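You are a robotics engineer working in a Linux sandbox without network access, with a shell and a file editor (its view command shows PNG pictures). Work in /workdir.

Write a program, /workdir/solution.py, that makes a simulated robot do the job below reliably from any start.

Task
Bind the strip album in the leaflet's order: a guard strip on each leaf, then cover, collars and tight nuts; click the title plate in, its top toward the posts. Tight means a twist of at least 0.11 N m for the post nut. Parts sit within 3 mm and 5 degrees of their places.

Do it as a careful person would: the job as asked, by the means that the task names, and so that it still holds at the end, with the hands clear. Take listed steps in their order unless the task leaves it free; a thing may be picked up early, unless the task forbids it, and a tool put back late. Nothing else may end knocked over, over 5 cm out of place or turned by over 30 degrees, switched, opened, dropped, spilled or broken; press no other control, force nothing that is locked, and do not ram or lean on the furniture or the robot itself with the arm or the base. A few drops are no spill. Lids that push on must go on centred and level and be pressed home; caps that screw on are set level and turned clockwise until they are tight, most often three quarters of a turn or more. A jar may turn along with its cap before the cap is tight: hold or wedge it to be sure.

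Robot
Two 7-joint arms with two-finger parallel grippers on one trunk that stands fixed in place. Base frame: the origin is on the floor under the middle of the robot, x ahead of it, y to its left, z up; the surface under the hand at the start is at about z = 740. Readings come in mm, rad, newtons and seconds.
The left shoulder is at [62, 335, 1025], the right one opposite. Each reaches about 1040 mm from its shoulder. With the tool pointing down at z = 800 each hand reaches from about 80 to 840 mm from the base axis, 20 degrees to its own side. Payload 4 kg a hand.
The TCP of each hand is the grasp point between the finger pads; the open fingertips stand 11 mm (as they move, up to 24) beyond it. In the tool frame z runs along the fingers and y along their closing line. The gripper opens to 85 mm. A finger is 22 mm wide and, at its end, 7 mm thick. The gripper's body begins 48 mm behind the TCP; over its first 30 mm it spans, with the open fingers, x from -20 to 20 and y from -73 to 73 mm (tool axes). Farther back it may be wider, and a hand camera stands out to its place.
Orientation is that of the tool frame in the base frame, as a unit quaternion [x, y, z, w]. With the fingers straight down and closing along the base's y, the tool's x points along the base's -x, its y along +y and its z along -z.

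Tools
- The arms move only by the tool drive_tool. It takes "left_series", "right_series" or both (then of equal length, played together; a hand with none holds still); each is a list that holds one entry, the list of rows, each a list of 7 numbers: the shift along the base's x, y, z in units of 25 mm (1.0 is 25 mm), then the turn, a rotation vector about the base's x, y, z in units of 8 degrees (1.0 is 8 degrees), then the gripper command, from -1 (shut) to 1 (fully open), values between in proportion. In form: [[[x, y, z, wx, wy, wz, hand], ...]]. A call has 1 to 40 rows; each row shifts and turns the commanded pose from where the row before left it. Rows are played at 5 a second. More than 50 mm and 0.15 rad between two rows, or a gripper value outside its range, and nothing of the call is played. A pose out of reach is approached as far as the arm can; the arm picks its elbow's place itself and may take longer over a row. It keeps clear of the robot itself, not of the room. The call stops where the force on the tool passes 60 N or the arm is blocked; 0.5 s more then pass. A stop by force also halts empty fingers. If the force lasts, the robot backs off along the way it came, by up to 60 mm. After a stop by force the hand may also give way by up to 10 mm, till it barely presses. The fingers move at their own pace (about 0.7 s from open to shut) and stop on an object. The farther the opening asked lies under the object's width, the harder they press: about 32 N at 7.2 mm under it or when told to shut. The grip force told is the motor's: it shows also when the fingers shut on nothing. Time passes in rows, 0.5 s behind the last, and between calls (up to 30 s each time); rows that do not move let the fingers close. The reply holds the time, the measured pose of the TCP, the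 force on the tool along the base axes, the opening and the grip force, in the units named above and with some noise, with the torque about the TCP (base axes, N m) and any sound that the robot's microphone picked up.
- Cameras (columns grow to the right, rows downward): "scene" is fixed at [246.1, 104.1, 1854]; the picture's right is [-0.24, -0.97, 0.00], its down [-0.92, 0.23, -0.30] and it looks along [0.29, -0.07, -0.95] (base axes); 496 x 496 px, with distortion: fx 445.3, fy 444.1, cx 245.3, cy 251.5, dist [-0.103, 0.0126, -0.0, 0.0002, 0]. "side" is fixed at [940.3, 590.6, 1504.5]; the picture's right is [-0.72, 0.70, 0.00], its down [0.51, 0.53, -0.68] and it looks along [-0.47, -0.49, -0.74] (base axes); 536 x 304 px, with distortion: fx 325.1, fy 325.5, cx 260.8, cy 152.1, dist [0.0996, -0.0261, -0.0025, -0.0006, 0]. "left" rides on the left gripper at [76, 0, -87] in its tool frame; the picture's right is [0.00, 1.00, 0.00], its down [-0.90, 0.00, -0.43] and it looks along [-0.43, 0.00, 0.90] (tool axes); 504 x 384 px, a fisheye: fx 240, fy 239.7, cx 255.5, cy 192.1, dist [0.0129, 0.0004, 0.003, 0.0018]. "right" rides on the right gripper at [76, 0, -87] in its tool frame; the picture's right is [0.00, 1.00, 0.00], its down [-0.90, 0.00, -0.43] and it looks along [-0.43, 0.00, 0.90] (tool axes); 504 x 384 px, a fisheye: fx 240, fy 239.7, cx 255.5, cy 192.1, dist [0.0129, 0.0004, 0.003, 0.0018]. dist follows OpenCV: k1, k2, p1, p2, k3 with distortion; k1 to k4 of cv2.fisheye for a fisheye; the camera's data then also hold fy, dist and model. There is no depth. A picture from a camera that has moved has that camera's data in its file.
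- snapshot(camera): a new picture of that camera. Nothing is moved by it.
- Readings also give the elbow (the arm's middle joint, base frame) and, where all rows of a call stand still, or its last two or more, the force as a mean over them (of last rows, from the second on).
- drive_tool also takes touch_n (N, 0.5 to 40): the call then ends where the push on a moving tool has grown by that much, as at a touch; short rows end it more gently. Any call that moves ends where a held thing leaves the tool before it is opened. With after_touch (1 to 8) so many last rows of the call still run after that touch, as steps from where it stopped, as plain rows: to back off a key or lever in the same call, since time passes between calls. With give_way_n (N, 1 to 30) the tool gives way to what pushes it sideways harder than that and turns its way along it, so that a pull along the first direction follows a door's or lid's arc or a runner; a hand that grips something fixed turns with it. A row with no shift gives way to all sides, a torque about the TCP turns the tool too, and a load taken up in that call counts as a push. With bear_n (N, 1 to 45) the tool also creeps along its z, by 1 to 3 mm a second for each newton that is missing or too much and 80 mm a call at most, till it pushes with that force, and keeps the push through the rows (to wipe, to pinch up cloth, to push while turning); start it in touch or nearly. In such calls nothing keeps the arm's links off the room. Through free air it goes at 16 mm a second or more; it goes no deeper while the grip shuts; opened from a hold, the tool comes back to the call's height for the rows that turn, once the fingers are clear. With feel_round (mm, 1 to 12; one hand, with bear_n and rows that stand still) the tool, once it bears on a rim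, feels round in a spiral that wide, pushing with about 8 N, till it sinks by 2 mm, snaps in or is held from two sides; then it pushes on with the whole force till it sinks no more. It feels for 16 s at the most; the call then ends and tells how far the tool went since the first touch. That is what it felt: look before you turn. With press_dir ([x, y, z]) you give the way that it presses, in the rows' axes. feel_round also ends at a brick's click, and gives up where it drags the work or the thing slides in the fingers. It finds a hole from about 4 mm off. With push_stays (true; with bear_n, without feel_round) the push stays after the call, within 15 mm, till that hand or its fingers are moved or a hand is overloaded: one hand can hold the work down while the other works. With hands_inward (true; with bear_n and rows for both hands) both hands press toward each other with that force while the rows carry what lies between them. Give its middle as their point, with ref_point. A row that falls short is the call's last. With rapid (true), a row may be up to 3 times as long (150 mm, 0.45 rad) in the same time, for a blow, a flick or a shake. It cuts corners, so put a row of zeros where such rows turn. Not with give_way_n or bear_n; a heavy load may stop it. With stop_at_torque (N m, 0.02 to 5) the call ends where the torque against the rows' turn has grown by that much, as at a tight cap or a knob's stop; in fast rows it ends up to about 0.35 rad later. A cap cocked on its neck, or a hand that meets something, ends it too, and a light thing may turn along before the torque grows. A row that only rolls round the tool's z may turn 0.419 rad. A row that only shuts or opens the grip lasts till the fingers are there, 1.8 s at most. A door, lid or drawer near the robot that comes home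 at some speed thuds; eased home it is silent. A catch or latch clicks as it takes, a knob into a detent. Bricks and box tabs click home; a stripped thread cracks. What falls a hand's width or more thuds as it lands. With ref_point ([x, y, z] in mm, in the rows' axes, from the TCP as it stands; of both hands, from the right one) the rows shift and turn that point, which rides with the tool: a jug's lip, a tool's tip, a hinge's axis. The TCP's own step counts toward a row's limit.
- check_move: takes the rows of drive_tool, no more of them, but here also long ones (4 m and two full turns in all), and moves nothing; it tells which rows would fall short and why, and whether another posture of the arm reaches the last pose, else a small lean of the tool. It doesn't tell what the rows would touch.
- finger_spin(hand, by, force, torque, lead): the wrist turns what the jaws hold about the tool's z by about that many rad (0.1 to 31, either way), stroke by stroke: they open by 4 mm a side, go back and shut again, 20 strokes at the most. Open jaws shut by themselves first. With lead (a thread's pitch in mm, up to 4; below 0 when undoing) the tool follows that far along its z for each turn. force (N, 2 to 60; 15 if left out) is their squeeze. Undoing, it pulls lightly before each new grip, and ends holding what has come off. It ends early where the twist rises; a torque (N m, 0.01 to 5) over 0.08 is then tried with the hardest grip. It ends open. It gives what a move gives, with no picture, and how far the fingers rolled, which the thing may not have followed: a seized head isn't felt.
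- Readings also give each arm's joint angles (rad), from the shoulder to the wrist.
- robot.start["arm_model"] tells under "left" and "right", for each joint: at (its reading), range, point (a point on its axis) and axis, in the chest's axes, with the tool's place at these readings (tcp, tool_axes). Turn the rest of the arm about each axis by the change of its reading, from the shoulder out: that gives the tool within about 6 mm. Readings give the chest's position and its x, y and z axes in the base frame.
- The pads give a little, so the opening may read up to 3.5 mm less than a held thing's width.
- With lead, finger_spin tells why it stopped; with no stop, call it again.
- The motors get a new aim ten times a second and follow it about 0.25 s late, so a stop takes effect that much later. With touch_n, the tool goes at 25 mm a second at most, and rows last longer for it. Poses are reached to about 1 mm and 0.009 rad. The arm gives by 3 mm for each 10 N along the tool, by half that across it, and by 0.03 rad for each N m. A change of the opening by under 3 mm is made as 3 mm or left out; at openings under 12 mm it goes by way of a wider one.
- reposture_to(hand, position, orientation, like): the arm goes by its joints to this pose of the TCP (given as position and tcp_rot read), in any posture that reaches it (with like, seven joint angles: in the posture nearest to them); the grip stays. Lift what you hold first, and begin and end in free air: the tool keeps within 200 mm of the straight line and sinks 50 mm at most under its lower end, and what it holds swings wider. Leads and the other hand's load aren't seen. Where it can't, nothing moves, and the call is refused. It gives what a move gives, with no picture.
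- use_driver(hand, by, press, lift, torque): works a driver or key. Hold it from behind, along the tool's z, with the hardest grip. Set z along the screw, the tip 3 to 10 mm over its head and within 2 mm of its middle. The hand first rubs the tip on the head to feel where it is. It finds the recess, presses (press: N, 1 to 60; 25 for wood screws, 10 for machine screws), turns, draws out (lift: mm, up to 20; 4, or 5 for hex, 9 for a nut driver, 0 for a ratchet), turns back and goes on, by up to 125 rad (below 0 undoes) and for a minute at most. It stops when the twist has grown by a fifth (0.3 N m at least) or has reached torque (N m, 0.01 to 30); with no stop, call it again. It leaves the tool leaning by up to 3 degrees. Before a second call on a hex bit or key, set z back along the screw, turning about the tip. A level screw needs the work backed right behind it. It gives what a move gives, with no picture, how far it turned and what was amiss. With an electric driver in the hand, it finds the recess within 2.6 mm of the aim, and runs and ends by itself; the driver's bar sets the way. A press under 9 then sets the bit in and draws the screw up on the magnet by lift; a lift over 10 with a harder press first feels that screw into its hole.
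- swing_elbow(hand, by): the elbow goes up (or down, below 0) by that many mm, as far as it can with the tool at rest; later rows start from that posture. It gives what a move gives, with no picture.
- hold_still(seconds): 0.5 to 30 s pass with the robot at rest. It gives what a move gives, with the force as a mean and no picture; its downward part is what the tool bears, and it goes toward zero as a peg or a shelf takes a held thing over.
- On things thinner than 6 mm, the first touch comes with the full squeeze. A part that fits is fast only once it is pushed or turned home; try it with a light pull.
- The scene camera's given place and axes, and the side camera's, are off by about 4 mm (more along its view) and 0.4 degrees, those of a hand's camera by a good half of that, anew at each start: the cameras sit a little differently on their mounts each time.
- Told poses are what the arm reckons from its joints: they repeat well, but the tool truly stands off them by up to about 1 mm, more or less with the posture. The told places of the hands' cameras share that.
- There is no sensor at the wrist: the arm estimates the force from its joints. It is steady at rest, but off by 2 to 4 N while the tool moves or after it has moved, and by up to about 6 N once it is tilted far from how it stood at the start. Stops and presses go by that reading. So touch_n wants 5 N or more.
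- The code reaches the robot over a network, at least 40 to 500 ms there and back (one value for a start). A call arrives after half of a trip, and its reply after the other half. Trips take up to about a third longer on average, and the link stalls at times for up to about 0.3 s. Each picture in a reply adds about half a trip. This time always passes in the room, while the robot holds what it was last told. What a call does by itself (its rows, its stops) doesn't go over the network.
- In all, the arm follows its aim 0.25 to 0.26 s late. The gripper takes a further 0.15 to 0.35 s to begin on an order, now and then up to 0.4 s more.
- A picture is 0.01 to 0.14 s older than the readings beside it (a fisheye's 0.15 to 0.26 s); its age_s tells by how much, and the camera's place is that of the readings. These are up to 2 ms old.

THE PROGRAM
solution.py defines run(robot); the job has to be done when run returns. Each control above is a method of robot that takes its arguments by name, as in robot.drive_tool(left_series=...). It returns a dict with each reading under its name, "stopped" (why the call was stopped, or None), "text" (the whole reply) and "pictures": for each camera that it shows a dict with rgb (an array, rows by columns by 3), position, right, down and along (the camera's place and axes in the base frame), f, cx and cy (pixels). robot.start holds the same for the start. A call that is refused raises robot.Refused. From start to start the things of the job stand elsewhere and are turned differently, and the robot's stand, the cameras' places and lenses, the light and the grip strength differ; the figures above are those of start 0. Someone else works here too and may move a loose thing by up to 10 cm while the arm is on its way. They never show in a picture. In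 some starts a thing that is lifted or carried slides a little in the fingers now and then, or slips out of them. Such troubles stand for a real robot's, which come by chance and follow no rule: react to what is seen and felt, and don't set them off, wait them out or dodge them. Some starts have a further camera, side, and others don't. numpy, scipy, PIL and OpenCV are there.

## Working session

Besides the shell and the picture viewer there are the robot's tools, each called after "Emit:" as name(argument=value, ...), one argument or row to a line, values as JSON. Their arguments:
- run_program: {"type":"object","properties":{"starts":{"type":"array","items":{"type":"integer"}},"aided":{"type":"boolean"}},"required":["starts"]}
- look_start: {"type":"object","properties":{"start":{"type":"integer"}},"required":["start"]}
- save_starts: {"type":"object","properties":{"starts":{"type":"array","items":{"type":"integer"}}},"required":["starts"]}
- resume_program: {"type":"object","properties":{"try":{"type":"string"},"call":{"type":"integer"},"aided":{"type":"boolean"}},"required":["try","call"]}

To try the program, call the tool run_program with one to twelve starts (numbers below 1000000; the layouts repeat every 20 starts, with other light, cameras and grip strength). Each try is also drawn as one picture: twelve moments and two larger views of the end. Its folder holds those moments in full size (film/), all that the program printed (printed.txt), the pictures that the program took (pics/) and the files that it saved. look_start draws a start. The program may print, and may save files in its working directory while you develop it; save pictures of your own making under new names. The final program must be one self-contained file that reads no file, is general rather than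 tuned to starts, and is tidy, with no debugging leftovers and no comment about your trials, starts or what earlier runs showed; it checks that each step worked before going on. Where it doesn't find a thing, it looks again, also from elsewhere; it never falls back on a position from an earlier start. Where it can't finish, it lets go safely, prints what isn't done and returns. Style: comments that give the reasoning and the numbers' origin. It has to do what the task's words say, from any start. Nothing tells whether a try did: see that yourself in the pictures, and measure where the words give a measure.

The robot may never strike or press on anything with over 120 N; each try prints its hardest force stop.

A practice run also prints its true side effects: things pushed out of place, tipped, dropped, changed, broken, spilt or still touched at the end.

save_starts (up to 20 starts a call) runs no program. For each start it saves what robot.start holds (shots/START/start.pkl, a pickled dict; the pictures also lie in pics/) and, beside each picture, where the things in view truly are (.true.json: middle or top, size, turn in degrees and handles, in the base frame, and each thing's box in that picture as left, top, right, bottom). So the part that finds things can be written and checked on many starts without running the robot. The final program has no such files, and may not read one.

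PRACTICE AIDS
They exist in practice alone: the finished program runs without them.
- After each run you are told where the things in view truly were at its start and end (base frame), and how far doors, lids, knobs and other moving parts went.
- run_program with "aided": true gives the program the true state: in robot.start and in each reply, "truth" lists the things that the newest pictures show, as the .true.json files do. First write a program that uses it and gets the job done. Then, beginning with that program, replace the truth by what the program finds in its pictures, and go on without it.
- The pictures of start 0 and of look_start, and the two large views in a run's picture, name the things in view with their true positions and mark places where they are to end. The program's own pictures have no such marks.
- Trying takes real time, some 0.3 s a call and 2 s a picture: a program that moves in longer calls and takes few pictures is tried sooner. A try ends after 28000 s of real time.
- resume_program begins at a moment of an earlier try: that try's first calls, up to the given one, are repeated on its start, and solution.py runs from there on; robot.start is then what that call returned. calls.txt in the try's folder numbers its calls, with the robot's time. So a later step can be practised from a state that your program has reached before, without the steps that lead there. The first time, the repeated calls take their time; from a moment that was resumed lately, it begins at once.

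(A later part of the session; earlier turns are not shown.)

```bash
cd /workdir && wc -l src/* && cat src/a_geo.py src/b_view.py src/c_edges.py
```

```text
   91 src/a_geo.py
  123 src/b_view.py
  168 src/c_edges.py
   89 src/d_parts.py
  209 src/d_sight.py
  218 src/e_arm.py
   47 src/f_album.py
  430 src/g_bench.py
  370 src/h_job.py
   49 src/z_dev.py
 1794 total
"""Binds the strip album: leaves and guard strips, cover, title plate, collars and nuts."""
import copy
import itertools
from collections import Counter, namedtuple
from contextlib import suppress
from functools import partial

import cv2
import numpy as np
from scipy.optimize import linear_sum_assignment
from scipy.spatial.transform import Rotation

# Lengths are in mm and angles in degrees. A pose is a 4 x 4 matrix in the base frame.
TABLE = 740.0
RAIL = 10.0
POSTS = ((-50.0, 20.0), (50.0, 20.0))
POST_R, SHOULDER, POST_TOP = 2.5, 57.5, 65.5
HOLE_R = 3.2
UP = np.array([0.0, 0.0, 1.0])


# ---------------------------------------------------------------- poses

def pose(x=0.0, y=0.0, z=0.0, yaw=0.0):
    return twist([x, y, z, 0, 0, yaw])


def twist(six):
    """The pose given by a shift and a rotation vector."""
    out = np.eye(4)
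    out[:3, :3] = cv2.Rodrigues(np.radians(np.array(six[3:], float)))[0]
    out[:3, 3] = six[:3]
    return out


def untwist(t):
    return np.r_[t[:3, 3], Rotation.from_matrix(t[:3, :3]).as_rotvec(degrees=True)]


def inv(t):
    return np.linalg.inv(t)


def apply(t, points):
    return np.asarray(points, float) @ t[:3, :3].T + t[:3, 3]


def wrap(angle):
    return (angle + 180.0) % 360.0 - 180.0


def yaw_of(t):
    """Taken from the y axis, which stays level when a part or the tool pitches."""
    return np.degrees(np.arctan2(-t[0, 1], t[1, 1]))


def tilt_of(t):
    return np.degrees(np.arccos(min(1.0, abs(t[2, 2]))))


def at_height(t, z):
    out = t.copy()
    out[2, 3] = z
    return out


def levelled(t, z=None):
    return pose(*t[:2, 3], t[2, 3] if z is None else z, yaw_of(t))


def apart(a, b):
    return np.hypot(*(a[:2, 3] - b[:2, 3]))


def plane(where, half, step):
    """A grid of points on the x-y plane of a pose, with its rows along y."""
    nx, ny = (int(round(h / step)) for h in half)
    y, x = np.mgrid[-ny:ny + 1, -nx:nx + 1] * float(step)
    return apply(where, np.dstack([x, y, 0 * x]))


def outside(points, where, size):
    """How far points are from a box that stands centred on a pose; negative inside it.
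    A size without a height gives the distance from the footprint."""
    local = apply(inv(where), points) - (0, 0, size[-1] / 2)
    over = np.abs(local[..., :len(size)]) - np.array(size) / 2
    return np.linalg.norm(np.maximum(over, 0), axis=-1) + np.minimum(over.max(-1), 0)


DOWN = twist([0, 0, 0, 0, 180, 0])
FLIP = pose(yaw=180)


# ---------------------------------------------------------------- pictures

def reach(gap):
    """How far the fingertips stand beyond the TCP. They swing on 57.5 mm links:
    11 mm when open, 20 at a gap of 56 and 24.5 when nearly shut."""
    return np.sqrt(57.5 ** 2 - (gap / 2 - 5.6) ** 2) - 33.0


class View:
    """A picture with its camera's geometry."""

    def __init__(self, picture):
        self.rgb = np.asarray(picture["rgb"], np.float32)
        self.focal = np.array([picture["f"], picture.get("fy", picture["f"])])
        self.centre = np.array([picture["cx"], picture["cy"]])
        self.dist = np.r_[np.asarray(picture.get("dist", []), float), np.zeros(5)]
        self.fisheye = picture.get("model") == "fisheye"
        axes = np.array([picture["right"], picture["down"], picture["along"]], float).T
        self.pose = twist([*picture["position"], *Rotation.from_matrix(axes).as_rotvec(degrees=True)])
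        self.hand, self.blockers = None, []
        self.clear = np.zeros(self.rgb.shape[:2], np.uint8)
        self.clear[3:-3, 3:-3] = 1

    def project(self, points, camera=None):
        c = apply(inv(self.pose if camera is None else camera), points)
        k = self.dist
        if self.fisheye:
            r = np.hypot(c[..., 0], c[..., 1]) + 1e-9
            t = np.arctan2(r, c[..., 2])
            q = t * t
            xy = c[..., :2] * (t * (1 + q * (k[0] + q * (k[1] + q * (k[2] + q * k[3])))) / r)[..., None]
        else:
            a, b = np.moveaxis(np.clip(c[..., :2] / np.maximum(c[..., 2:], 1.0), -1.3, 1.3), -1, 0)
            q = a * a + b * b
            s = 1 + q * (k[0] + q * (k[1] + q * k[4]))
            xy = np.stack([a * s + 2 * k[2] * a * b + k[3] * (q + 2 * a * a),
                           b * s + 2 * k[3] * a * b + k[2] * (q + 2 * b * b)], -1)
        return xy * self.focal + self.centre

    def ride(self, hand, mount, gap):
        """Puts the camera on a hand and masks the gripper and the fisheye's dark corners."""
        self.hand, self.pose = hand, hand @ mount
        rows, cols = self.clear.shape
        v, u = np.mgrid[:rows, :cols]
        self.clear[np.hypot(u - self.centre[0], v - self.centre[1]) > 1.08 * self.focal[0]] = 0
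        tip, y = reach(gap), gap / 2
        solids = [[(12, y - .7, tip + 1), (12, y + 8.5, tip + 1), (12, y - .7, tip - 39), (12, y + 20, tip - 39)],
                  [(15, y + 3, tip - 36), (15, y + 39, tip - 41), (15, 76, -56), (15, 60, -80), (15, 12, -80)],
                  [(20, y + 1, tip - 42), (20, y + 16, tip - 42), (20, 6, -80), (20, 22, -80)],
                  [(22, 0, -53), (22, 40, -53), (38, 0, -84), (38, 40, -84)]]
        for solid, side in itertools.product(solids, (1, -1)):
            corners = [(s * a, side * b, c) for a, b, c in solid for s in (1, -1)]
            hull = cv2.convexHull(self.project(apply(hand @ DOWN, corners)).round().astype(np.int32))
            cv2.fillConvexPoly(self.clear, hull, 0)
        return self

    def toned(self, tone):
        """The view in shades of grey, as given by one of the tone functions."""
        out = copy.copy(self)
        out.rgb = np.dstack([np.clip(tone(*np.moveaxis(self.rgb, 2, 0)), 0, 255)] * 3)
        return out

    def sample(self, uv):
        flat = uv.reshape(len(uv), -1, 2).astype(np.float32)
        colour = cv2.remap(self.rgb, flat[..., 0], flat[..., 1], cv2.INTER_CUBIC)
        return np.clip(colour, 0, 255).reshape(*uv.shape[:-1], 3)

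    def sees(self, points, uv=None):
        """Which points are in the picture and not behind the gripper or a known box."""
        uv = self.project(points) if uv is None else uv
        pixel = np.clip(uv.round().astype(int), 0, np.array(self.clear.shape[::-1]) - 1)
        ok = self.clear[pixel[..., 1], pixel[..., 0]] > 0
        for where, size in self.blockers:
            ok &= ~behind_box(apply(inv(where), points), apply(inv(where), self.pose[:3, 3]), size, 1.2)
        return ok

    def plan(self, where, half, step):
        """The picture redrawn on the x-y plane of a pose (rows along its y), and where that is valid."""
        points = plane(where, half, step)
        uv = self.project(points)
        return self.sample(uv), self.sees(points, uv)


def behind_box(points, eye, size, margin):
    """Whether a box that stands centred on z = 0 lies between the points and the eye."""
    high = np.array([size[0] / 2 + margin, size[1] / 2 + margin, size[2]])
    ray = eye - points + 1e-9
    a, b = (high * (-1, -1, 0) - points) / ray, (high - points) / ray
    leaves = np.maximum(a, b).min(-1)
    return (np.minimum(a, b).max(-1) < leaves) & (leaves > 0)


def brass(red, green, blue):
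    """Brass mirrors the room, so its brightness is patchy, but its lack of blue is even."""
    return 300 * (1.3 * green - 0.3 * red - blue) / (green + 20)


def white(red, green, blue):
    """White differs most from wood in blue, which is also the last colour to wash out."""
    return blue


def black(red, green, blue):
    """Black plastic shines grey at some angles, so it is told by being neither bright nor warm."""
    return 200 - 0.4 * red - 0.8 * (red - blue)


def paper(red, green, blue):
    """Paper in shade is no brighter than the wood, but it is less warm."""
    return 400 * blue / (red + 20) - 150


def chroma(red, green, blue):
    """Colour without brightness: the logarithms of red and of blue over green."""
    return np.stack([np.log((red + 8) / (green + 8)), np.log((blue + 8) / (green + 8))], -1)


def toward(colour):
    """The tone that rises from the table's wood toward a colour."""
    a, b = map(float, np.array(colour) / np.hypot(*colour))
    return lambda red, green, blue: 80 + a * (red - green) + b * (blue - green)


# ---------------------------------------------------------------- edge models
# A model maps the camera's place in a part's frame to rows of edge samples. Shade is +1
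# where the outside must be the brighter side, -1 for the darker and 0 for either.
POINT, OUT, ALONG, SHADE = slice(0, 3), slice(3, 6), slice(6, 9), 9


def segment(a, b, outward, shade=0, pitch=3.0):
    a, b = np.array(a, float), np.array(b, float)
    length = np.linalg.norm(b - a)
    s = np.linspace(1.2, length - 1.2, max(2, int(length / pitch)))[:, None] / length
    return np.hstack([a + s * (b - a), np.tile([*outward, *(b - a) / length, shade], (len(s), 1))])


def rectangle(half_x, y0, y1, z, shade=0):
    """Ends are sampled more densely than sides: they alone fix the lengthwise place."""
    return np.vstack([segment((-half_x, y0, z), (half_x, y0, z), (0, -1, 0), shade),
                      segment((-half_x, y1, z), (half_x, y1, z), (0, 1, 0), shade),
                      segment((-half_x, y0, z), (-half_x, y1, z), (-1, 0, 0), shade, 1.8),
                      segment((half_x, y0, z), (half_x, y1, z), (1, 0, 0), shade, 1.8)])


def ring(x, y, z, radius, shade=0, count=16):
    a = (np.arange(count) + 0.5) * 2 * np.pi / count
    out = np.c_[np.cos(a), np.sin(a), 0 * a]
    return np.c_[(x, y, z) + radius * out, out, np.cross(UP, out), 0 * a + shade]


def facing(edges, eye):
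    """How wide a wall 1 mm high below each edge looks from the eye; negative if it faces away."""
    to_eye = eye - edges[:, POINT]
    return (to_eye * edges[:, OUT]).sum(1) / np.abs(to_eye[:, 2])


def outline(edges, height, eye):
    """A prism's silhouette: the lower edge where the wall faces the eye, else the upper one."""
    out = edges.copy()
    out[facing(edges, eye) > 0, 2] -= height
    return out


def bore(x, y, z, depth, eye, shade=0):
    """A hole's rim, without the side where its wall shows and blurs into the top face."""
    rim = ring(x, y, z, HOLE_R, shade, 20)
    return rim[-facing(rim, eye) * depth < 0.9]


def flanks(x, y, z0, z1, radius, eye):
    """The two silhouette lines of an upright cylinder."""
    to_eye = np.array([eye[0] - x, eye[1] - y, 0.0])
    far = np.linalg.norm(to_eye)
    if far < 4 * radius:
        return np.zeros((0, 10))
    lean, lines = radius / far, []
    for side in (1, -1):
        out = (lean * to_eye + side * np.sqrt(1 - lean ** 2) * np.cross(UP, to_eye)) / far
        lines.append(segment((x, y, z0) + radius * out, (x, y, z1) + radius * out, out, 0, 1.8))
    return np.vstack(lines)


# ---------------------------------------------------------------- fitting edge models

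class Fit:
    """A fitted pose; support is the share of the visible edge samples that the picture bears out."""

    def __init__(self, where, support, count, fix=None):
        self.pose, self.support, self.count, self.fix = where, support, count, fix


def find_edges(view, camera, where, model, span):
    """Searches span pixels across each visible edge sample. Gives the samples, the pixels
    found, the normals, each edge's polarity, and which searches found anything."""
    edges = model(apply(inv(where), camera[:3, 3]))
    edges = edges[view.sees(apply(where, edges[:, POINT]))]
    if not len(edges):
        return np.zeros((0, 3)), np.zeros((0, 2)), np.zeros((0, 2)), np.zeros(0), np.zeros(0, bool)
    uv, out, along = (view.project(apply(where, edges[:, POINT] + 0.05 * step), camera)
                      for step in (0, edges[:, OUT], edges[:, ALONG]))
    along = (along - uv) / (np.linalg.norm(along - uv, axis=1)[:, None] + 1e-12)
    normal = along[:, ::-1] * (1, -1)
    normal *= np.sign((normal * (out - uv)).sum(1))[:, None]
    s = np.arange(-span - 1.0, span + 1.01, 0.25)
    line = uv[:, None] + s[:, None] * normal[:, None]
    colour = sum(view.sample(line + k * along[:, None]) for k in (-1.2, 0, 1.2)) / 3
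    rise, s = colour[:, 6:] - colour[:, :-6], s[3:-3]
    polarity = np.sign(rise @ (0.2, 0.7, 0.1))
    # Contrast counts relative to the brightness at that place, so shade does not hide an edge.
    strength = np.linalg.norm(rise, axis=2) / np.sqrt(colour.mean((1, 2)) + 20)[:, None]
    a, b, c = strength[:, :-2], strength[:, 1:-1], strength[:, 2:]
    peak = (b >= a) & (b > c) & (b > 0.9) & (polarity[:, 1:-1] * edges[:, SHADE, None] >= 0)
    best = (peak * b / (1 + (s[1:-1] / span) ** 2)).argmax(1)
    row = np.arange(len(uv))
    a, b, c = a[row, best], b[row, best], c[row, best]
    offset = s[best + 1] + 0.125 * np.clip((a - c) / (a - 2 * b + c - 1e-9), -1, 1)
    return edges[:, POINT], uv + offset[:, None] * normal, normal, polarity[row, best + 1], peak.any(1)


def fit(views, model, guess, sigma, spans=(4, 3, 2, 1.5), mount_sigma=(0,) * 6):
    """Robust least squares of a model's edges on pictures. sigma tells how far the part may be
    from the guess, along and about its own axes; mount_sigma does so for the camera's mount.
    One more unknown takes up bloom: blur shifts every edge toward its dark side."""
    sigma = np.r_[sigma, mount_sigma, 0.4]
    free, x = np.flatnonzero(sigma), np.zeros(13)

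    def residuals(x):
        where, fix = guess @ twist(x[:6]), twist(x[6:12])
        return np.concatenate([((view.project(apply(where, p), view.pose @ fix) - uv) * n).sum(1) - x[12] * sign
                               for view, (p, uv, n, sign, _) in zip(views, found)])

    for span in spans:
        found = [find_edges(v, v.pose @ twist(x[6:12]), guess @ twist(x[:6]), model, span) for v in views]
        ok = np.concatenate([f[4] for f in found])
        if ok.sum() < 6:
            return Fit(guess, 0.0, len(ok))
        r = residuals(x)
        slope = np.array([(residuals(x + 1e-3 * np.eye(13)[i]) - r) * 1e3 for i in free]).T
        for scale in span * np.array([0.7, 0.5, 0.35, 0.3, 0.3]):
            w = 2.0 * ok / (1 + (r / scale) ** 2) ** 2
            step = np.linalg.solve(slope.T @ (slope * w[:, None]) + np.diag(sigma[free] ** -2.0),
                                   -slope.T @ (w * r) - x[free] / sigma[free] ** 2)
            x[free] += step
            r = r + slope @ step
    good = np.split(ok & (np.abs(r) < 0.7), np.cumsum([len(f[4]) for f in found])[:-1])
    support = min(g.sum() / max(len(g), 8) for g in good)
    return Fit(guess @ twist(x[:6]), support, len(ok), twist(x[6:12]))


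def edge_field(view, where, half, step, tone):
    """Edges on a plane as vectors whose length levels off at 1, so that an outline counts by how
    complete it is, not by its contrast. Without a tone, the angles are doubled to drop the polarity."""
    image, valid = (view.toned(tone) if tone else view).plan(where, half, step)
    image = cv2.GaussianBlur(image, (0, 0), 0.7)
    gx, gy = (cv2.Sobel(image, cv2.CV_32F, i, 1 - i) / 8 for i in (1, 0))
    power = (gx * gx + gy * gy).sum(2)
    if tone:
        field = -np.dstack([gx[..., 0], gy[..., 0]]) * np.sqrt(3 * power)[..., None]
        faint = 60.0
    else:
        field = np.dstack([(gx * gx - gy * gy).sum(2), 2 * (gx * gy).sum(2)])
        faint = 0.3 * (cv2.blur(image.mean(2), (7, 7)) + 20)
    field *= (cv2.erode(np.uint8(valid), np.ones((3, 3))) / (power + faint))[..., None]
    return cv2.GaussianBlur(field, (0, 0), 0.6)


def score_map(view, edges, where, half, turns, step, tone=None):
    """For each place within half of a pose: how well level edges match there, and at which turn."""
    radius = int(np.hypot(edges[:, 0], edges[:, 1]).max() / step) + 2
    field = edge_field(view, where @ pose(z=edges[:, 2].max()), np.add(half, radius * step), step, tone)
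    best = turn = None
    for angle in turns:
        cell = (apply(pose(yaw=angle), edges[:, POINT])[:, :2] / step).round().astype(int) + radius
        phase = (1 if tone else 2) * (np.arctan2(edges[:, 4], edges[:, 3]) + np.radians(angle))
        template = np.zeros((2 * radius + 1, 2 * radius + 1, 2), np.float32)
        np.add.at(template, (cell[:, 1], cell[:, 0]), np.c_[np.cos(phase), np.sin(phase)] / len(edges))
        score = cv2.matchTemplate(field, template, cv2.TM_CCORR)
        if best is None:
            best, turn = score, np.full(score.shape, float(angle))
        turn[score > best] = angle
        best = np.maximum(best, score)
    return best, turn


def peak(score, turn, where, step):
    """The highest score of a map and its pose."""
    row, col = np.unravel_index(score.argmax(), score.shape)
    return score[row, col], where @ pose((col - score.shape[1] // 2) * step, (row - score.shape[0] // 2) * step,
                                         0, turn[row, col])
```

```bash
cd /workdir && cat src/d_parts.py src/d_sight.py
```

```text
# ---------------------------------------------------------------- the parts
# A part's frame has its origin under its middle, x along it and y toward the posts' side.
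# Outlines are drawn 0.2 mm inside the nominal size because the edges are eased.

def leaf_edges(eye):
    body = outline(rectangle(71.8, -27.8, 10.3, 6), 6, eye)
    hinge = outline(rectangle(71.8, 12.5, 27.8, 2), 2, eye)
    return np.vstack([body[body[:, 4] < 0.5], hinge[hinge[:, 4] > -0.5], rectangle(55.3, -22.0, 3.4, 6, -1)]
                     + [bore(x, y, 2, 2, eye) for x, y in POSTS])


def strip_edges(eye):
    return np.vstack([outline(rectangle(71.9, -7.4, 7.4, 4, -1), 0, eye)]
                     + [bore(x, 0, 4, 0, eye, 1) for x, _ in POSTS])


def cover_edges(eye):
    return np.vstack([outline(rectangle(74.8, -28.8, 28.8, 7), 7, eye), rectangle(29.6, -19.5, 1.6, 7)]
                     + [bore(x, y, 7, 7, eye) for x, y in POSTS])


def board_outline(eye):
    return outline(rectangle(74.8, -29.8, 29.8, 7.7, 1), 7.4, eye)


def post_edges(eye, foot):
    """Both posts above a height. The tip is chamfered over its last 1.2 mm."""
    edges = []
    for x, y in POSTS:
        tip = ring(x, y, POST_TOP - 1.2, POST_R, 0, 12)
        slant = facing(tip, eye)
        edges += [flanks(x, y, foot, POST_TOP - 1, POST_R, eye), tip[(slant < 0.02) & (slant > -1)]]
    return np.vstack(edges)


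def board_edges(eye):
    return np.vstack([board_outline(eye), post_edges(eye, 20)])


def plate_edges(eye):
    return outline(rectangle(28.8, -9.7, 9.7, 9), 8.7, eye)


def collar_edges(eye):
    return np.vstack([outline(ring(0, 0, 6, 8.9, 0, 36), 6, eye), ring(0, 0, 6, HOLE_R, 0, 12)])


def nut_edges(eye):
    return outline(ring(0, 0, 8, 10.5, -1, 40), 7.8, eye)


class Kind:
    """A kind of part: its size, its edge model, its chroma less that of the wood, the tone in
    which it stands out, the height of what it is laid out on, and its bite: how far above its
    underside the fingertips end in a grip. Grips are as deep as rack and seat allow, up to
    10.5 mm, so that a part which slides in the fingers is still held."""

    def __init__(self, name, size, edges, colour, tone=None, base=RAIL, bite=-8.5):
        self.name, self.size, self.edges, self.base, self.bite = name, size, edges, base, bite
        self.colour, self.tone = np.array(colour), tone or toward(colour)
        self.length, self.width, self.height = size
        self.round, self.long = self.length == self.width, self.length > 100
        # Glare turns a flat face of brass or of a warm colour white.
        self.tones = [self.tone, white] if colour[1] < -0.2 and not self.round else [self.tone]
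        if self.round:
            self.contour = ring(0, 0, 0.6 * self.height, self.width / 2 + 0.4, 0, 32)
        else:
            self.contour = rectangle(self.length / 2, -self.width / 2, self.width / 2, self.height - 1)

    def turns(self, span, step):
        """Turns up to span either way, so close that the part's ends move by 1.5 steps between them."""
        return [0] if self.round else np.linspace(-span, span, 2 * int(span * self.length / (170 * step) + 1) + 1)


MAROON = (0.4, 0.33)
BOARD = Kind("back board", (150, 60, 8), board_edges, MAROON, base=0, bite=0.3)
# In the leaflet's order, from the bottom up. BODY is the width of a leaf without its hinge.
LEAVES = [Kind(name + " leaf", (144, 56, 6), leaf_edges, colour) for name, colour in (
    ("yellow", (0.01, -0.57)), ("blue", (-0.51, 0.64)), ("red", (0.62, 0.2)),
    ("green", (-0.6, -0.11)), ("orange", (0.29, -0.31)), ("purple", (0.1, 0.75)))]
BODY = 38.5
HUES = dict(zip(LEAVES, (45, 216, 3, 130, 25, 268)))
STRIP = Kind("guard strip", (144, 15, 4), strip_edges, (-0.15, 0.2), white, bite=-6.5)
COVER = Kind("cover", (150, 58, 7), cover_edges, MAROON, bite=-3.5)
PLATE = Kind("title plate", (58, 20, 9), plate_edges, (0.08, -0.69), brass, bite=2.8)
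COLLAR = Kind("collar", (18, 18, 6), collar_edges, (-0.12, 0.22), black, base=0, bite=0.0)
NUT = Kind("nut", (21, 21, 11), nut_edges, (0.1, -0.8), brass, base=0, bite=0.3)


# ---------------------------------------------------------------- finding things from afar

def sight(views, contour, turns, tone, where, half, most, taken=(), step=2.5):
    """The places outside the taken boxes where at least two views show a contour, the best first.
    Each comes with its score and with the pose that each view gives it. The fixed camera may be
    30 mm off, and all its pictures count as one view."""
    half = np.round(np.array(half) / step) * step
    scores, turned = (np.array(a) for a in zip(*(score_map(v, contour, where, half, turns, step, tone) for v in views)))
    fixed = np.array([v.hand is None for v in views])
    slack = np.where(fixed, 30.0, 5.0)
    near = np.array([cv2.dilate(s, np.ones((2 * int(d / step) + 1,) * 2)) for s, d in zip(scores, slack)])
    second = np.sort([*near[~fixed], near[fixed].max(0, initial=0)], 0)[-2]
    trusted = scores * np.where(fixed, 0.7, 1.0)[:, None, None]
    total = (second + trusted.max(0)) / 2
    turn = np.take_along_axis(turned, trusted.argmax(0)[None], 0)[0]
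    points = plane(where, half, step)
    for box, size in taken:
        total[outside(points, box, size[:2]) < 4] = 0
    finds = []
    for _ in range(most):
        score, found = peak(total, turn, where, step)
        off = outside(points, found, (0, 0))
        seen = [(v, *peak(s * (off <= d), t, where, step)) for v, s, t, d in zip(views, scores, turned, slack)]
        finds.append((score, found, [(v, p) for v, s, p in seen if s > 0.75 * score]))
        size = 2 * np.abs(contour[:, :2]).max(0)
        total[outside(points, found, size) < max(size.min() / 2 - 2, 9)] = 0
    return finds


WOOD = (0.19, -0.3)


def mismatch(kind, sightings):
    """How far a thing's chroma is from that of a kind. The wood around it gives the camera's cast, and
    only the half of its face without gloss counts. In sunlight the strong colours are cut off at 255,
    so the expected ones are too; where two are, the view hardly counts."""
    errors, weights = [0.3], [1e-3]
    for view, where in sightings:
        face = view.plan(where @ pose(z=kind.height - 1), 0.46 * np.array(kind.size[:2]) - 3, 2)[0].reshape(-1, 3)
        face = np.median(face[np.argsort(chroma(*face.T) @ kind.colour)[len(face) // 2:]], 0)
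        around, wood = view.plan(at_height(where, TABLE), (200, 200), 6)
        red, green, blue = np.moveaxis(around, 2, 0)
        wood &= (blue <= green) & (green <= red + 5) & (green > 0.7 * red) & (blue > 0.5 * green) & (red < 245)
        warmth, coolth = kind.colour + (np.median(chroma(*around[wood].T), 0) if wood.sum() > 100 else WOOD)
        ratios = np.exp([warmth, 0, coolth])
        expected = np.minimum((face[ratios.argmin()] + 8) * ratios / ratios.min() - 8, 255)
        errors.append(np.linalg.norm(chroma(*face) - chroma(*expected)))
        weights.append(0.1 if np.median(face) > 240 else 1.0)
    return np.average(errors, 0, weights)


def find(kind, views, where, half, most, taken):
    """Likely poses of parts of a kind, the best first, each with a merit from its outline and colour.
    A matt part's chroma varies by 0.1 with the light, that of the dark or shiny ones by more."""
    step = 4.0 if kind.width > 50 else 2.5
    leeway = 0.25 if kind.tone is brass else 0.15 if kind in (BOARD, COVER) else 0.1
    rated = [(score - max(0.0, mismatch(kind, seen) - leeway), found) for tone in kind.tones for score, found, seen
             in sight(views, kind.contour, kind.turns(90, step), tone, where, half, most + 3, taken, step)]
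    finds = []
    for merit, found in sorted(rated, key=lambda item: -item[0]):
        if all(outside(found[:3, 3], better, kind.size[:2]) > 0.6 * kind.width for _, better in finds):
            finds.append((merit, found))
    return finds[:most]


def tint(view, leaf):
    """The saturation and hue of the half of a leaf's face that is without print. Sunlight pales
    orange and yellow from a saturation of 0.68 and lifts their hue toward 60; this is undone."""
    face = view.plan(leaf @ pose(z=5), (66, 24), 2)[0].reshape(-1, 3)
    face = np.median(face[np.argsort(face.min(1) / (face.max(1) + 1))[:len(face) // 2]], 0)
    hue, saturation, _ = cv2.cvtColor(face[None, None], cv2.COLOR_RGB2HSV)[0, 0]
    return saturation, hue * np.sqrt(min(1.0, saturation / 0.68)) if hue < 70 else hue


def find_leaves(kinds, views, where, half, taken):
    """Leaves as pairs of kind and pose. One in the sun may be as pale as the wood, so they are told
    by their outline and print, which two views must bear out. The colours are then dealt out among
    them, each leaf's hue coming from the view in which it is the least washed out."""
    model, leaves, hues = kinds[0], [], []
    finds = [found for tone in [kind.tone for kind in kinds] + [white] for found in sight(
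        views, model.contour, model.turns(90, 4), tone, where, half, 8 if tone is white else 3, taken, 4)]
    for _, rough, seen in sorted(finds, key=lambda found: -found[0]):
        if all(outside(rough[:3, 3], leaf, model.size[:2]) > 0 for leaf in leaves):
            fits = [(view, match(view, model, [p, p @ FLIP], [4, 4, 3, 2, 2, 3])) for view, p in seen]
            tints = [tint(view, found.pose) for view, found in fits if found.support > FOUND]
            if len(tints) >= 2:
                leaves.append(rough)
                hues.append(max(tints)[1])
                note("  leaf", fmt(rough), sorted(round(float(f.support), 2) for _, f in fits)[-2], np.round(max(tints), 2))  # DEV
    errors = np.abs(wrap(np.subtract.outer([HUES[kind] for kind in kinds], hues)))
    return [(kinds[i], leaves[j]) for i, j in zip(*linear_sum_assignment(np.minimum(errors, 40) ** 2)) if errors[i, j] < 35]


# The leaflet is an A3 sheet that leans back by 35 degrees. Its frame is at the middle of its
# foot, with x pointing behind it; SHEET is the frame of its face, with y up the slope.
SHEET = pose(yaw=-90) @ twist([0, 0, 0, 55, 0, 0])


def find_leaflet(views):
    """Of all long edges on the table, the one that has a slope above it whose print shows alike in
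    the hands' views. Where along the edge they agree also tells where the sheet's middle is."""
    def agreement(foot):
        plans = (grey.plan(foot @ SHEET @ pose(0, 130, 5), (480, 96), 6) for grey in greys)
        marks = [(np.tanh((image - cv2.blur(image, (9, 1)))[..., 0] / 15), valid) for image, valid in plans]
        alike = sum((a * b - 0.2 * (a * a + b * b)) * (u & v) for (a, u), (b, v) in itertools.combinations(marks, 2))
        along = np.convolve(alike.sum(0), np.ones(69), "same")
        return along.max(), foot @ pose(0, 480 - 6 * along.argmax())

    greys = [view.toned(lambda red, green, blue: cv2.GaussianBlur(green, (0, 0), 1.5))
             for view in views if view.hand is not None]
    edge = segment((0, -212, 1), (0, 212, 1), (-1, 0, 0))
    feet = [foot for tone in (paper, None) for _, foot, _ in sight(
        views, edge, np.arange(-36, 37, 1.5), tone, pose(720, 0, TABLE), (220, 240), 12, step=4)]
    _, rough = max(map(agreement, feet), key=lambda found: found[0])
    return sight(views, edge, np.arange(-6, 7, 1.5), paper, rough, (32, 12), 1, step=4)[0][1]


# ---------------------------------------------------------------- measuring from close up
# A model on its part has a support of 0.7 to 1; turned end for end, or on another thing, it has less.
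FOUND, CERTAIN = 0.68, 0.87


def match(view, kind, guesses, sigma, edges=None):
    """The best fit from several guesses; the later ones are left out once a fit is certain."""
    best, shadings = None, [view.toned(brass), view] if kind.tone is brass else [view]
    for guess in guesses:
        for shaded in shadings:
            found = fit([shaded], edges or kind.edges, guess, sigma, (5, 4, 3, 2, 1.5))
            if best is None or found.support > best.support + 0.04:
                best = found
            if best.support > CERTAIN:
                return best
    return best


def on_level(view, kind, where, z):
    """Where a part would have to lie on another level to show at the same place in a view."""
    eye, middle = view.pose[:3, 3], apply(where, kind.height / 2 * UP)
    x, y, _ = eye + (middle - eye) * (z + kind.height / 2 - eye[2]) / (middle[2] - eye[2])
    return pose(x, y, z, yaw_of(where))


def measure(view, kind, guess, levels=(), lies_flat=False):
    """A part within 30 mm and 12 degrees of a guess, at the guess's height or on one of the levels.
    Only a long part's size tells its height and tilt, unless it is known to lie flat; where these
    are within their noise of a level, it is taken to lie flat there."""
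    def guesses():
        yield guess if kind.long else levelled(guess)
        for z, tone in itertools.product(heights, kind.tones):
            flat = levelled(guess, z)
            _, rough = peak(*score_map(view, kind.contour, flat, (30, 30), kind.turns(12, 1.5), 1.5, tone), flat, 1.5)
            yield rough
            if kind.long:
                yield rough @ FLIP

    heights = [guess[2, 3]] + [z for z in levels if abs(z - guess[2, 3]) > 2]
    in_plane = [3, 3, 0.3, 0, 0, 0 if kind.round else 3]
    found = match(view, kind, guesses(), [4, 4, 5, 4, 4, 4] if kind.long and not lies_flat else in_plane)
    note("  measure", kind.name, fmt(found.pose), round(found.support, 2), found.count)  # DEV
    z = min(levels or heights, key=lambda level: abs(level - found.pose[2, 3]))
    if kind.long and abs(z - found.pose[2, 3]) < 2.9 and np.abs(found.pose[2, :2] * kind.size[:2]).max() < 6:
        found.pose = match(view, kind, [on_level(view, kind, found.pose, z)], in_plane).pose
    return found


def measure_leaning(view, kind, guess, levels):
    """A long part within 50 mm and 24 degrees of a guess that has one edge on a level and leans on something.
    A face seen edge on would fit any line, so it has to be turned toward the camera."""
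    def shows_face(where):
        eye = apply(inv(where), view.pose[:3, 3])
        return eye[2] > 0.4 * np.linalg.norm(eye)

    finds = []
    for roll, z in itertools.product((-60, -42, -22, 0, 22, 42, 60), levels):
        slope = levelled(guess, z + abs(np.sin(np.radians(roll))) * kind.width / 2) @ twist([0, 0, 0, roll, 0, 0])
        if shows_face(slope):
            finds.append(peak(*score_map(view, kind.contour, slope, (50, 50), kind.turns(24, 2.5), 2.5, kind.tone), slope, 2.5))
    roughs = [rough for _, rough in sorted(finds, key=lambda found: -found[0])] + [guess]
    found = match(view, kind, (rough @ turn for rough in roughs for turn in (pose(), FLIP)), [6, 6, 10, 10, 8, 5])
    note("  leaning", kind.name, fmt(found.pose), round(found.support, 2), found.count)  # DEV
    return found if found.support > 0.78 and shows_face(found.pose) else Fit(guess, 0.0, 0)


# The main strokes of the title "COIL STRIPS" on the plate's face, as x0, y0, x1, y1.
TITLE = [(x, -2, x, 2) for x in (-22, -16.6, -13, -10.6, -7.7, 3.7, 7.6, 10, 12.8, 15.7)] + [
    (-7.7, -2.2, -5, -2.2), (-2, 1, 0.6, -1), (2, 2.2, 5.5, 2.2), (17.8, 0.5, 17.8, 2), (19.6, 1, 22.2, -1)]


def uprightness(view, plate):
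    """By how much better the title reads with its top toward the plate's y than the other way.
    The letters show darker or brighter than the brass, with what it mirrors, so each quarter
    of the title is matched in the shading that suits it."""
    def detail(image):
        return cv2.GaussianBlur(image, (0, 0), 1) - cv2.GaussianBlur(image, (0, 0), sigmaX=6, sigmaY=1)

    def likeness(template):
        quarters = [[cv2.matchTemplate(image[:, x:x + 73], template[:, x:x + 48], cv2.TM_CCOEFF_NORMED)
                     for image in shadings] for x in range(0, 192, 48)]
        return np.max(quarters, 1).mean(0).max()

    title = np.zeros((28, 192), np.float32)
    for stroke in (4 * np.array(TITLE) + (96, 14, 96, 14)).round().astype(int).tolist():
        cv2.line(title, tuple(stroke[:2]), tuple(stroke[2:]), 1, 3)
    title = detail(cv2.GaussianBlur(title, (0, 0), 1.2))
    green, yellow = (v.plan(plate @ pose(z=PLATE.height), (27, 6.5), 0.25)[0][..., 1] for v in (view, view.toned(brass)))
    shadings = [detail(green), detail(-green), detail(-yellow)]
    return likeness(title) - likeness(cv2.flip(title, -1))
```

```bash
cd /workdir && cat src/e_arm.py src/f_album.py
```

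```text
# ---------------------------------------------------------------- the arms

# With the TCP at this height the fingertips pass 15 mm above a nut on its post.
CLEAR = 850.0
# The wrist's centre lies 309.5 behind the TCP. The elbow's stops keep it between 237 and 736
# from the shoulder; a little is left spare.
WRIST, SPAN = 309.5, (241.0, 733.0)


class Trouble(Exception):
    """A step did not work out."""


class OutOfReach(Trouble):
    """No hand can get at a place."""


class Arm:
    """One arm. Its poses are those of the hand: the TCP with z up, the camera on its -x side
    and the fingers closing along its y. load is the kind of part it holds, held that part's
    pose in the hand, and width its width between the pads."""

    def __init__(self, robot, name):
        self.robot, self.name = robot, name
        self.side = 1 if name == "left" else -1
        self.shoulder = np.array([62.0, 335.0 * self.side, 1025.0])
        self.load, self.held, self.width, self.heard = None, pose(), 0.0, ""
        self.read(robot.start)
        self.aim, self.order = self.pose, self.gap
        self.mount = inv(self.pose) @ View(robot.start["pictures"][name]).pose

    def read(self, reply):
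        tool = np.eye(4)
        tool[:3, :3] = Rotation.from_quat(reply[self.name + "_tcp_rot"]).as_matrix()
        tool[:3, 3] = reply[self.name + "_position"]
        self.pose = tool @ DOWN
        self.gap = reply[self.name + "_finger_gap"]
        self.joints = reply[self.name + "_joint angles"]
        self.wrist = -self.side * np.degrees(self.joints[6])
        self.stopped = reply.get("stopped") or ""
        self.heard += str(reply.get("heard") or "")

    def look(self):
        """The camera's place is derived from the hand's reading: its told place wanders 1 mm against that."""
        picture = self.robot.snapshot(camera=self.name)["pictures"][self.name]
        return View(picture).ride(self.pose, self.mount, self.gap)

    def untwist_shoulder(self):
        """A shoulder that is wound half round reaches the same poses only as far as its stop. With the
        upper arm upright, as it is when parked, it unwinds while the hand stays nearly still."""
        if self.joints[1] < 0 or abs(self.joints[2]) > 1.5:
            tool = self.pose @ DOWN
            with suppress(self.robot.Refused):
                self.read(self.robot.reposture_to(
                    hand=self.name, position=tool[:3, 3].tolist(), like=[-0.65, 0.1, 0.0, 2.1, 0.0, 1.0, 0.65],
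                    orientation=Rotation.from_matrix(tool[:3, :3]).as_quat().tolist()))
            note("untwisted", self.name, self.joints, six(inv(self.aim) @ self.pose))  # DEV
            self.aim = self.pose

    def safe_height(self):
        """A load is carried no higher than it takes for its lowest corner to pass 10 mm above the posts."""
        if not self.load:
            return CLEAR
        part = self.pose @ self.held
        hang = self.pose[2, 3] - part[2, 3] + np.abs(part[2, :2]) @ self.load.size[:2] / 2
        return TABLE + POST_TOP + 10 + max(reach(self.gap), hang)

    def easy_yaw(self, where):
        """The wrist is in the middle of its range when the camera is on the side away from the shoulder."""
        x, y, _ = where[:3, 3] - self.shoulder
        return np.degrees(np.arctan2(y, x)) - 180.0

    def winding(self, where):
        return wrap(yaw_of(where) - self.easy_yaw(where))

    def strain(self, where):
        return abs(self.winding(where))

    def _extension(self, where):
        """The level way from the shoulder to the wrist, its length, and the limits of that length."""
        way = apply(where, WRIST * UP) - self.shoulder
        return way[:2], np.hypot(*way[:2]), np.sqrt(np.maximum(np.square(SPAN) - way[2] ** 2, 0))

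    def margin(self, where):
        """How far a pose lies inside the arm's reach, which is taken to end 150 across the middle."""
        _, length, (near, far) = self._extension(where)
        return min(length - near, far - length, self.side * where[1, 3] + 150)

    def _state(self, where):
        """Place, yaw, pitch and roll. Yaw is counted from the wrist's middle, so no turn crosses its stop."""
        yaw, pitch, roll = Rotation.from_matrix(where[:3, :3]).as_euler("ZYX", degrees=True)
        easy = self.easy_yaw(where)
        return np.r_[where[:3, 3], easy + wrap(yaw - easy), pitch, roll]

    def _path(self, targets, step):
        """Poses along straight lines through the targets, each drawn into reach. They are at most
        step mm and 8 degrees apart, or 23 degrees where the hand only rolls."""
        state = self._state(self.aim)
        wound = self.easy_yaw(self.aim) + self.wrist
        state[3] = wound + wrap(state[3] - wound)
        for target in targets:
            goal = self._state(target)
            change = goal - state
            rolls = np.abs(np.delete(change, 3)).max() < 1e-6 and tilt_of(target) < 0.01
            count = int(max(np.linalg.norm(change[:3]) / step, np.linalg.norm(change[3:]) / (23.1 if rolls else 8))) + 1
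            for between in np.linspace(state, goal, count + 1)[1:]:
                where = twist([*between[:3], *Rotation.from_euler("ZYX", between[3:], True).as_rotvec(degrees=True)])
                way, length, limits = self._extension(where)
                yield pose(*way * (np.clip(length, *limits) / length - 1)) @ where
            state = goal

    def push(self, *targets, step=5.0, **options):
        """A move in which the hand may bear on something. Rows add to the commanded pose, which is
        not told, so aim keeps count of it; after a stop it is about where the hand is."""
        grip, rows = float(np.clip(self.order / 42.5 - 1, -1, 1)), []
        for where in list(self._path(targets, step)):
            row = np.r_[(where - self.aim)[:3, 3] / 25, untwist(where @ inv(self.aim))[3:] / 8]
            pieces = int(np.linalg.norm(row[:3]) / 1.95) + 1
            rows += [(row / pieces).round(7).tolist() + [grip]] * pieces
            self.aim = where
        rows += [[0.0] * 6 + [grip]] * (1 if targets else 2)
        for first in range(0, len(rows), 40):
            try:
                self.read(self.robot.drive_tool(**{self.name + "_series": [rows[first:first + 40]]}, **options))
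            except self.robot.Refused as refusal:
                self.stopped = f"refused: {refusal}"
            if self.stopped:
                self.aim = self.pose
                break
        # The pads give by up to 3.5 mm; fingers that close by more have lost their part.
        if self.load and self.gap < self.width - 5:
            raise Trouble(f"the {self.load.name} is not in the fingers")
        if self.stopped and "as much as was asked" not in self.stopped:
            raise Trouble(f"the {self.name} arm {self.stopped}")

    def go(self, *targets, step=40.0):
        """A move through free air. The hand settles up to 0.5 mm off the commanded pose, so one
        reading corrects the count of that pose only in part, unless it is far off."""
        for tolerance in (1.5, 3.0):
            self.push(*targets, step=step)
            off = untwist(inv(self.aim) @ self.pose)
            error = max(np.linalg.norm(off[:3]), np.linalg.norm(off[3:]))
            if error < tolerance:
                self.aim = self.aim @ twist(0.35 * off)
                return
            note("  astray", self.name, off.round(1))  # DEV
            if error > 12:
                # More than the count can be off: something holds the hand back, so the push is taken off.
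                self.push(self.pose)
                break
            self.aim, targets = self.pose, targets[-1:]
        self.aim = self.pose
        raise Trouble(f"the {self.name} arm fell short")

    def feel(self, target, force=8, step=4.0):
        """Goes toward a target till the hand touches something; tells how far above it the hand stays."""
        self.push(target, step=step, touch_n=force)
        note("  feel", self.name, six(inv(target) @ self.pose), bool(self.stopped))  # DEV
        return self.pose[2, 3] - target[2, 3]

    def wriggle(self, depth, radius):
        """Goes down in circles that widen and close again, so that a hole finds its post. The arm is
        soft, 1.2 N for each mm, so what stays caught is pressed only lightly."""
        s = np.linspace(0, 1, 21)[1:]
        circle = radius * np.sqrt(np.abs(np.sin(np.pi * s))) * np.exp(5j * np.pi * s)
        self.push(*(pose(c.real, c.imag, -z) @ self.aim for c, z in zip(circle, depth * s)))
        note("  wriggle", six(inv(self.aim) @ self.pose))  # DEV

    def ease(self):
        """Takes the downward push off without lifting the hand."""
        self.push(at_height(self.aim, self.pose[2, 3]))

    def jaws(self, gap):
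        self.order = gap
        self.push()

    def grip(self, kind, where, width):
        """Closes 8 mm under the width, for about 23 N. The pads centre and square a flat part."""
        self.load, self.held, self.width = kind, inv(self.pose) @ where, width
        self.jaws(width - 8)
        self.held = inv(self.pose) @ where
        self.held[1, 3] = self.held[1, 1] * (kind.width - width) / 2
        if tilt_of(self.held) < 2:
            self.held = pose(*self.held[:3, 3], 0 if kind.round else 180 * round(yaw_of(self.held) / 180))
        note("  grip", self.name, kind.name, self.gap, six(self.held))  # DEV
        if self.gap > width + 4:
            raise Trouble(f"the fingers did not close on the {kind.name}")

    def look_at_load(self):
        """Measures how the load sits in the hand, and gives the view. A long part can be followed if it
        slides or swings between the pads. In a small one a slide down looks like a shift toward the
        camera, and is taken for one unless it is more than a grip can be off. The near wall of a
        brass part mirrors what is below it, so only its far edges count."""
        def far_edges(eye):
            edges = kind.edges(eye)
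            return edges[facing(edges, eye) < 0.15]

        view, kind = self.look(), self.load
        expected = self.pose @ self.held
        if kind.long:
            slides = (twist([x, 0, z, 0, pitch, 0]) for pitch in (0, 6, -6, 12, -12) for x in (0, 5, -5) for z in (0, -4, -8))
            found = match(view, kind, (expected @ slide for slide in slides), [1.5, 1, 1.5, 1.5, 2, 1])
            sure = found.support > FOUND
        else:
            found = match(view, kind, (self.pose @ pose(x) @ self.held for x in (0, -2.5)), [1.5, 0.3, 0, 0, 0, 0],
                          far_edges if kind.tone is brass else None)
            shift = (inv(self.pose) @ found.pose - self.held)[0, 3]
            sure = found.support > (0.6 if kind is PLATE else 0.45) and -4.5 < shift < 2.2
            if shift < (-1.5 if kind.tone is brass else -0.8):
                ray = apply(self.held, kind.height / 2 * UP) - self.mount[:3, 3]
                found.pose = expected @ pose(z=-shift * ray[2] / ray[0])
        note("  load", six(inv(expected) @ found.pose), round(found.support, 2), self.gap)  # DEV
        if not sure:
            raise Trouble(f"the {kind.name} has shifted in the fingers")
        self.held, view.blockers = inv(self.pose) @ found.pose, [(found.pose, kind.size)]
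        return view


# ---------------------------------------------------------------- the album

class Album:
    """The back board's pose, and the parts on it so far with their seats in its frame."""

    def __init__(self, where):
        self.pose, self.parts = where, [(BOARD, pose())]

    def top(self):
        return [(kind, seat) for kind, seat in self.parts if kind.long][-1]

    def height(self):
        kind, seat = self.top()
        return seat[2, 3] + kind.height

    def fittings(self):
        return [(self.pose @ seat, kind.size) for kind, seat in self.parts if not kind.long]

    def boxes(self):
        posts = [(self.pose @ pose(*post), (5, 5, POST_TOP)) for post in POSTS]
        return [(self.pose, (*BOARD.size[:2], self.height()))] + posts + self.fittings()

    def track(self, view, top=None, by_posts=True):
        """Finds the album by its top layer, or by a new top, which has to prove to lie flat at its height.
        As a layer has 0.7 mm of play, the posts and the board's foot then refine the pose. Tells whether
        the album was found."""
        def fixed_edges(eye):
            foot = board_outline(eye)
            return np.vstack([foot[(facing(foot, eye) > 0) | (kind is BOARD)], post_edges(eye, seat[2, 3] + kind.height + 2)])

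        kind, seat = top or self.top()
        view.blockers += self.fittings()
        layer = measure(view, kind, self.pose @ seat, lies_flat=top is None)
        if layer.support < FOUND or tilt_of(layer.pose) > 1 or abs(layer.pose[2, 3] - TABLE - seat[2, 3]) > 2.5:
            return False
        # A strip looks the same end for end.
        turned = kind is STRIP and abs(wrap(yaw_of(layer.pose) - yaw_of(self.pose))) > 90
        where = layer.pose @ (FLIP if turned else pose()) @ inv(seat)
        posts = fit([view], fixed_edges, where, [0.7, 0.7, 0.3, 0, 0, 0.5], (3, 2, 1.5))
        note("  track", six(inv(self.pose) @ where), "posts", six(inv(where) @ posts.pose), round(posts.support, 2), posts.count)  # DEV
        # A layer far from where it should be counts only with the posts in it, or as the cover that is on.
        if posts.support < 0.62 and apart(where, self.pose) > 5 and (top or kind is not COVER):
            return False
        self.pose = levelled(posts.pose if by_posts and posts.support > 0.45 else where, TABLE)
        return True
```

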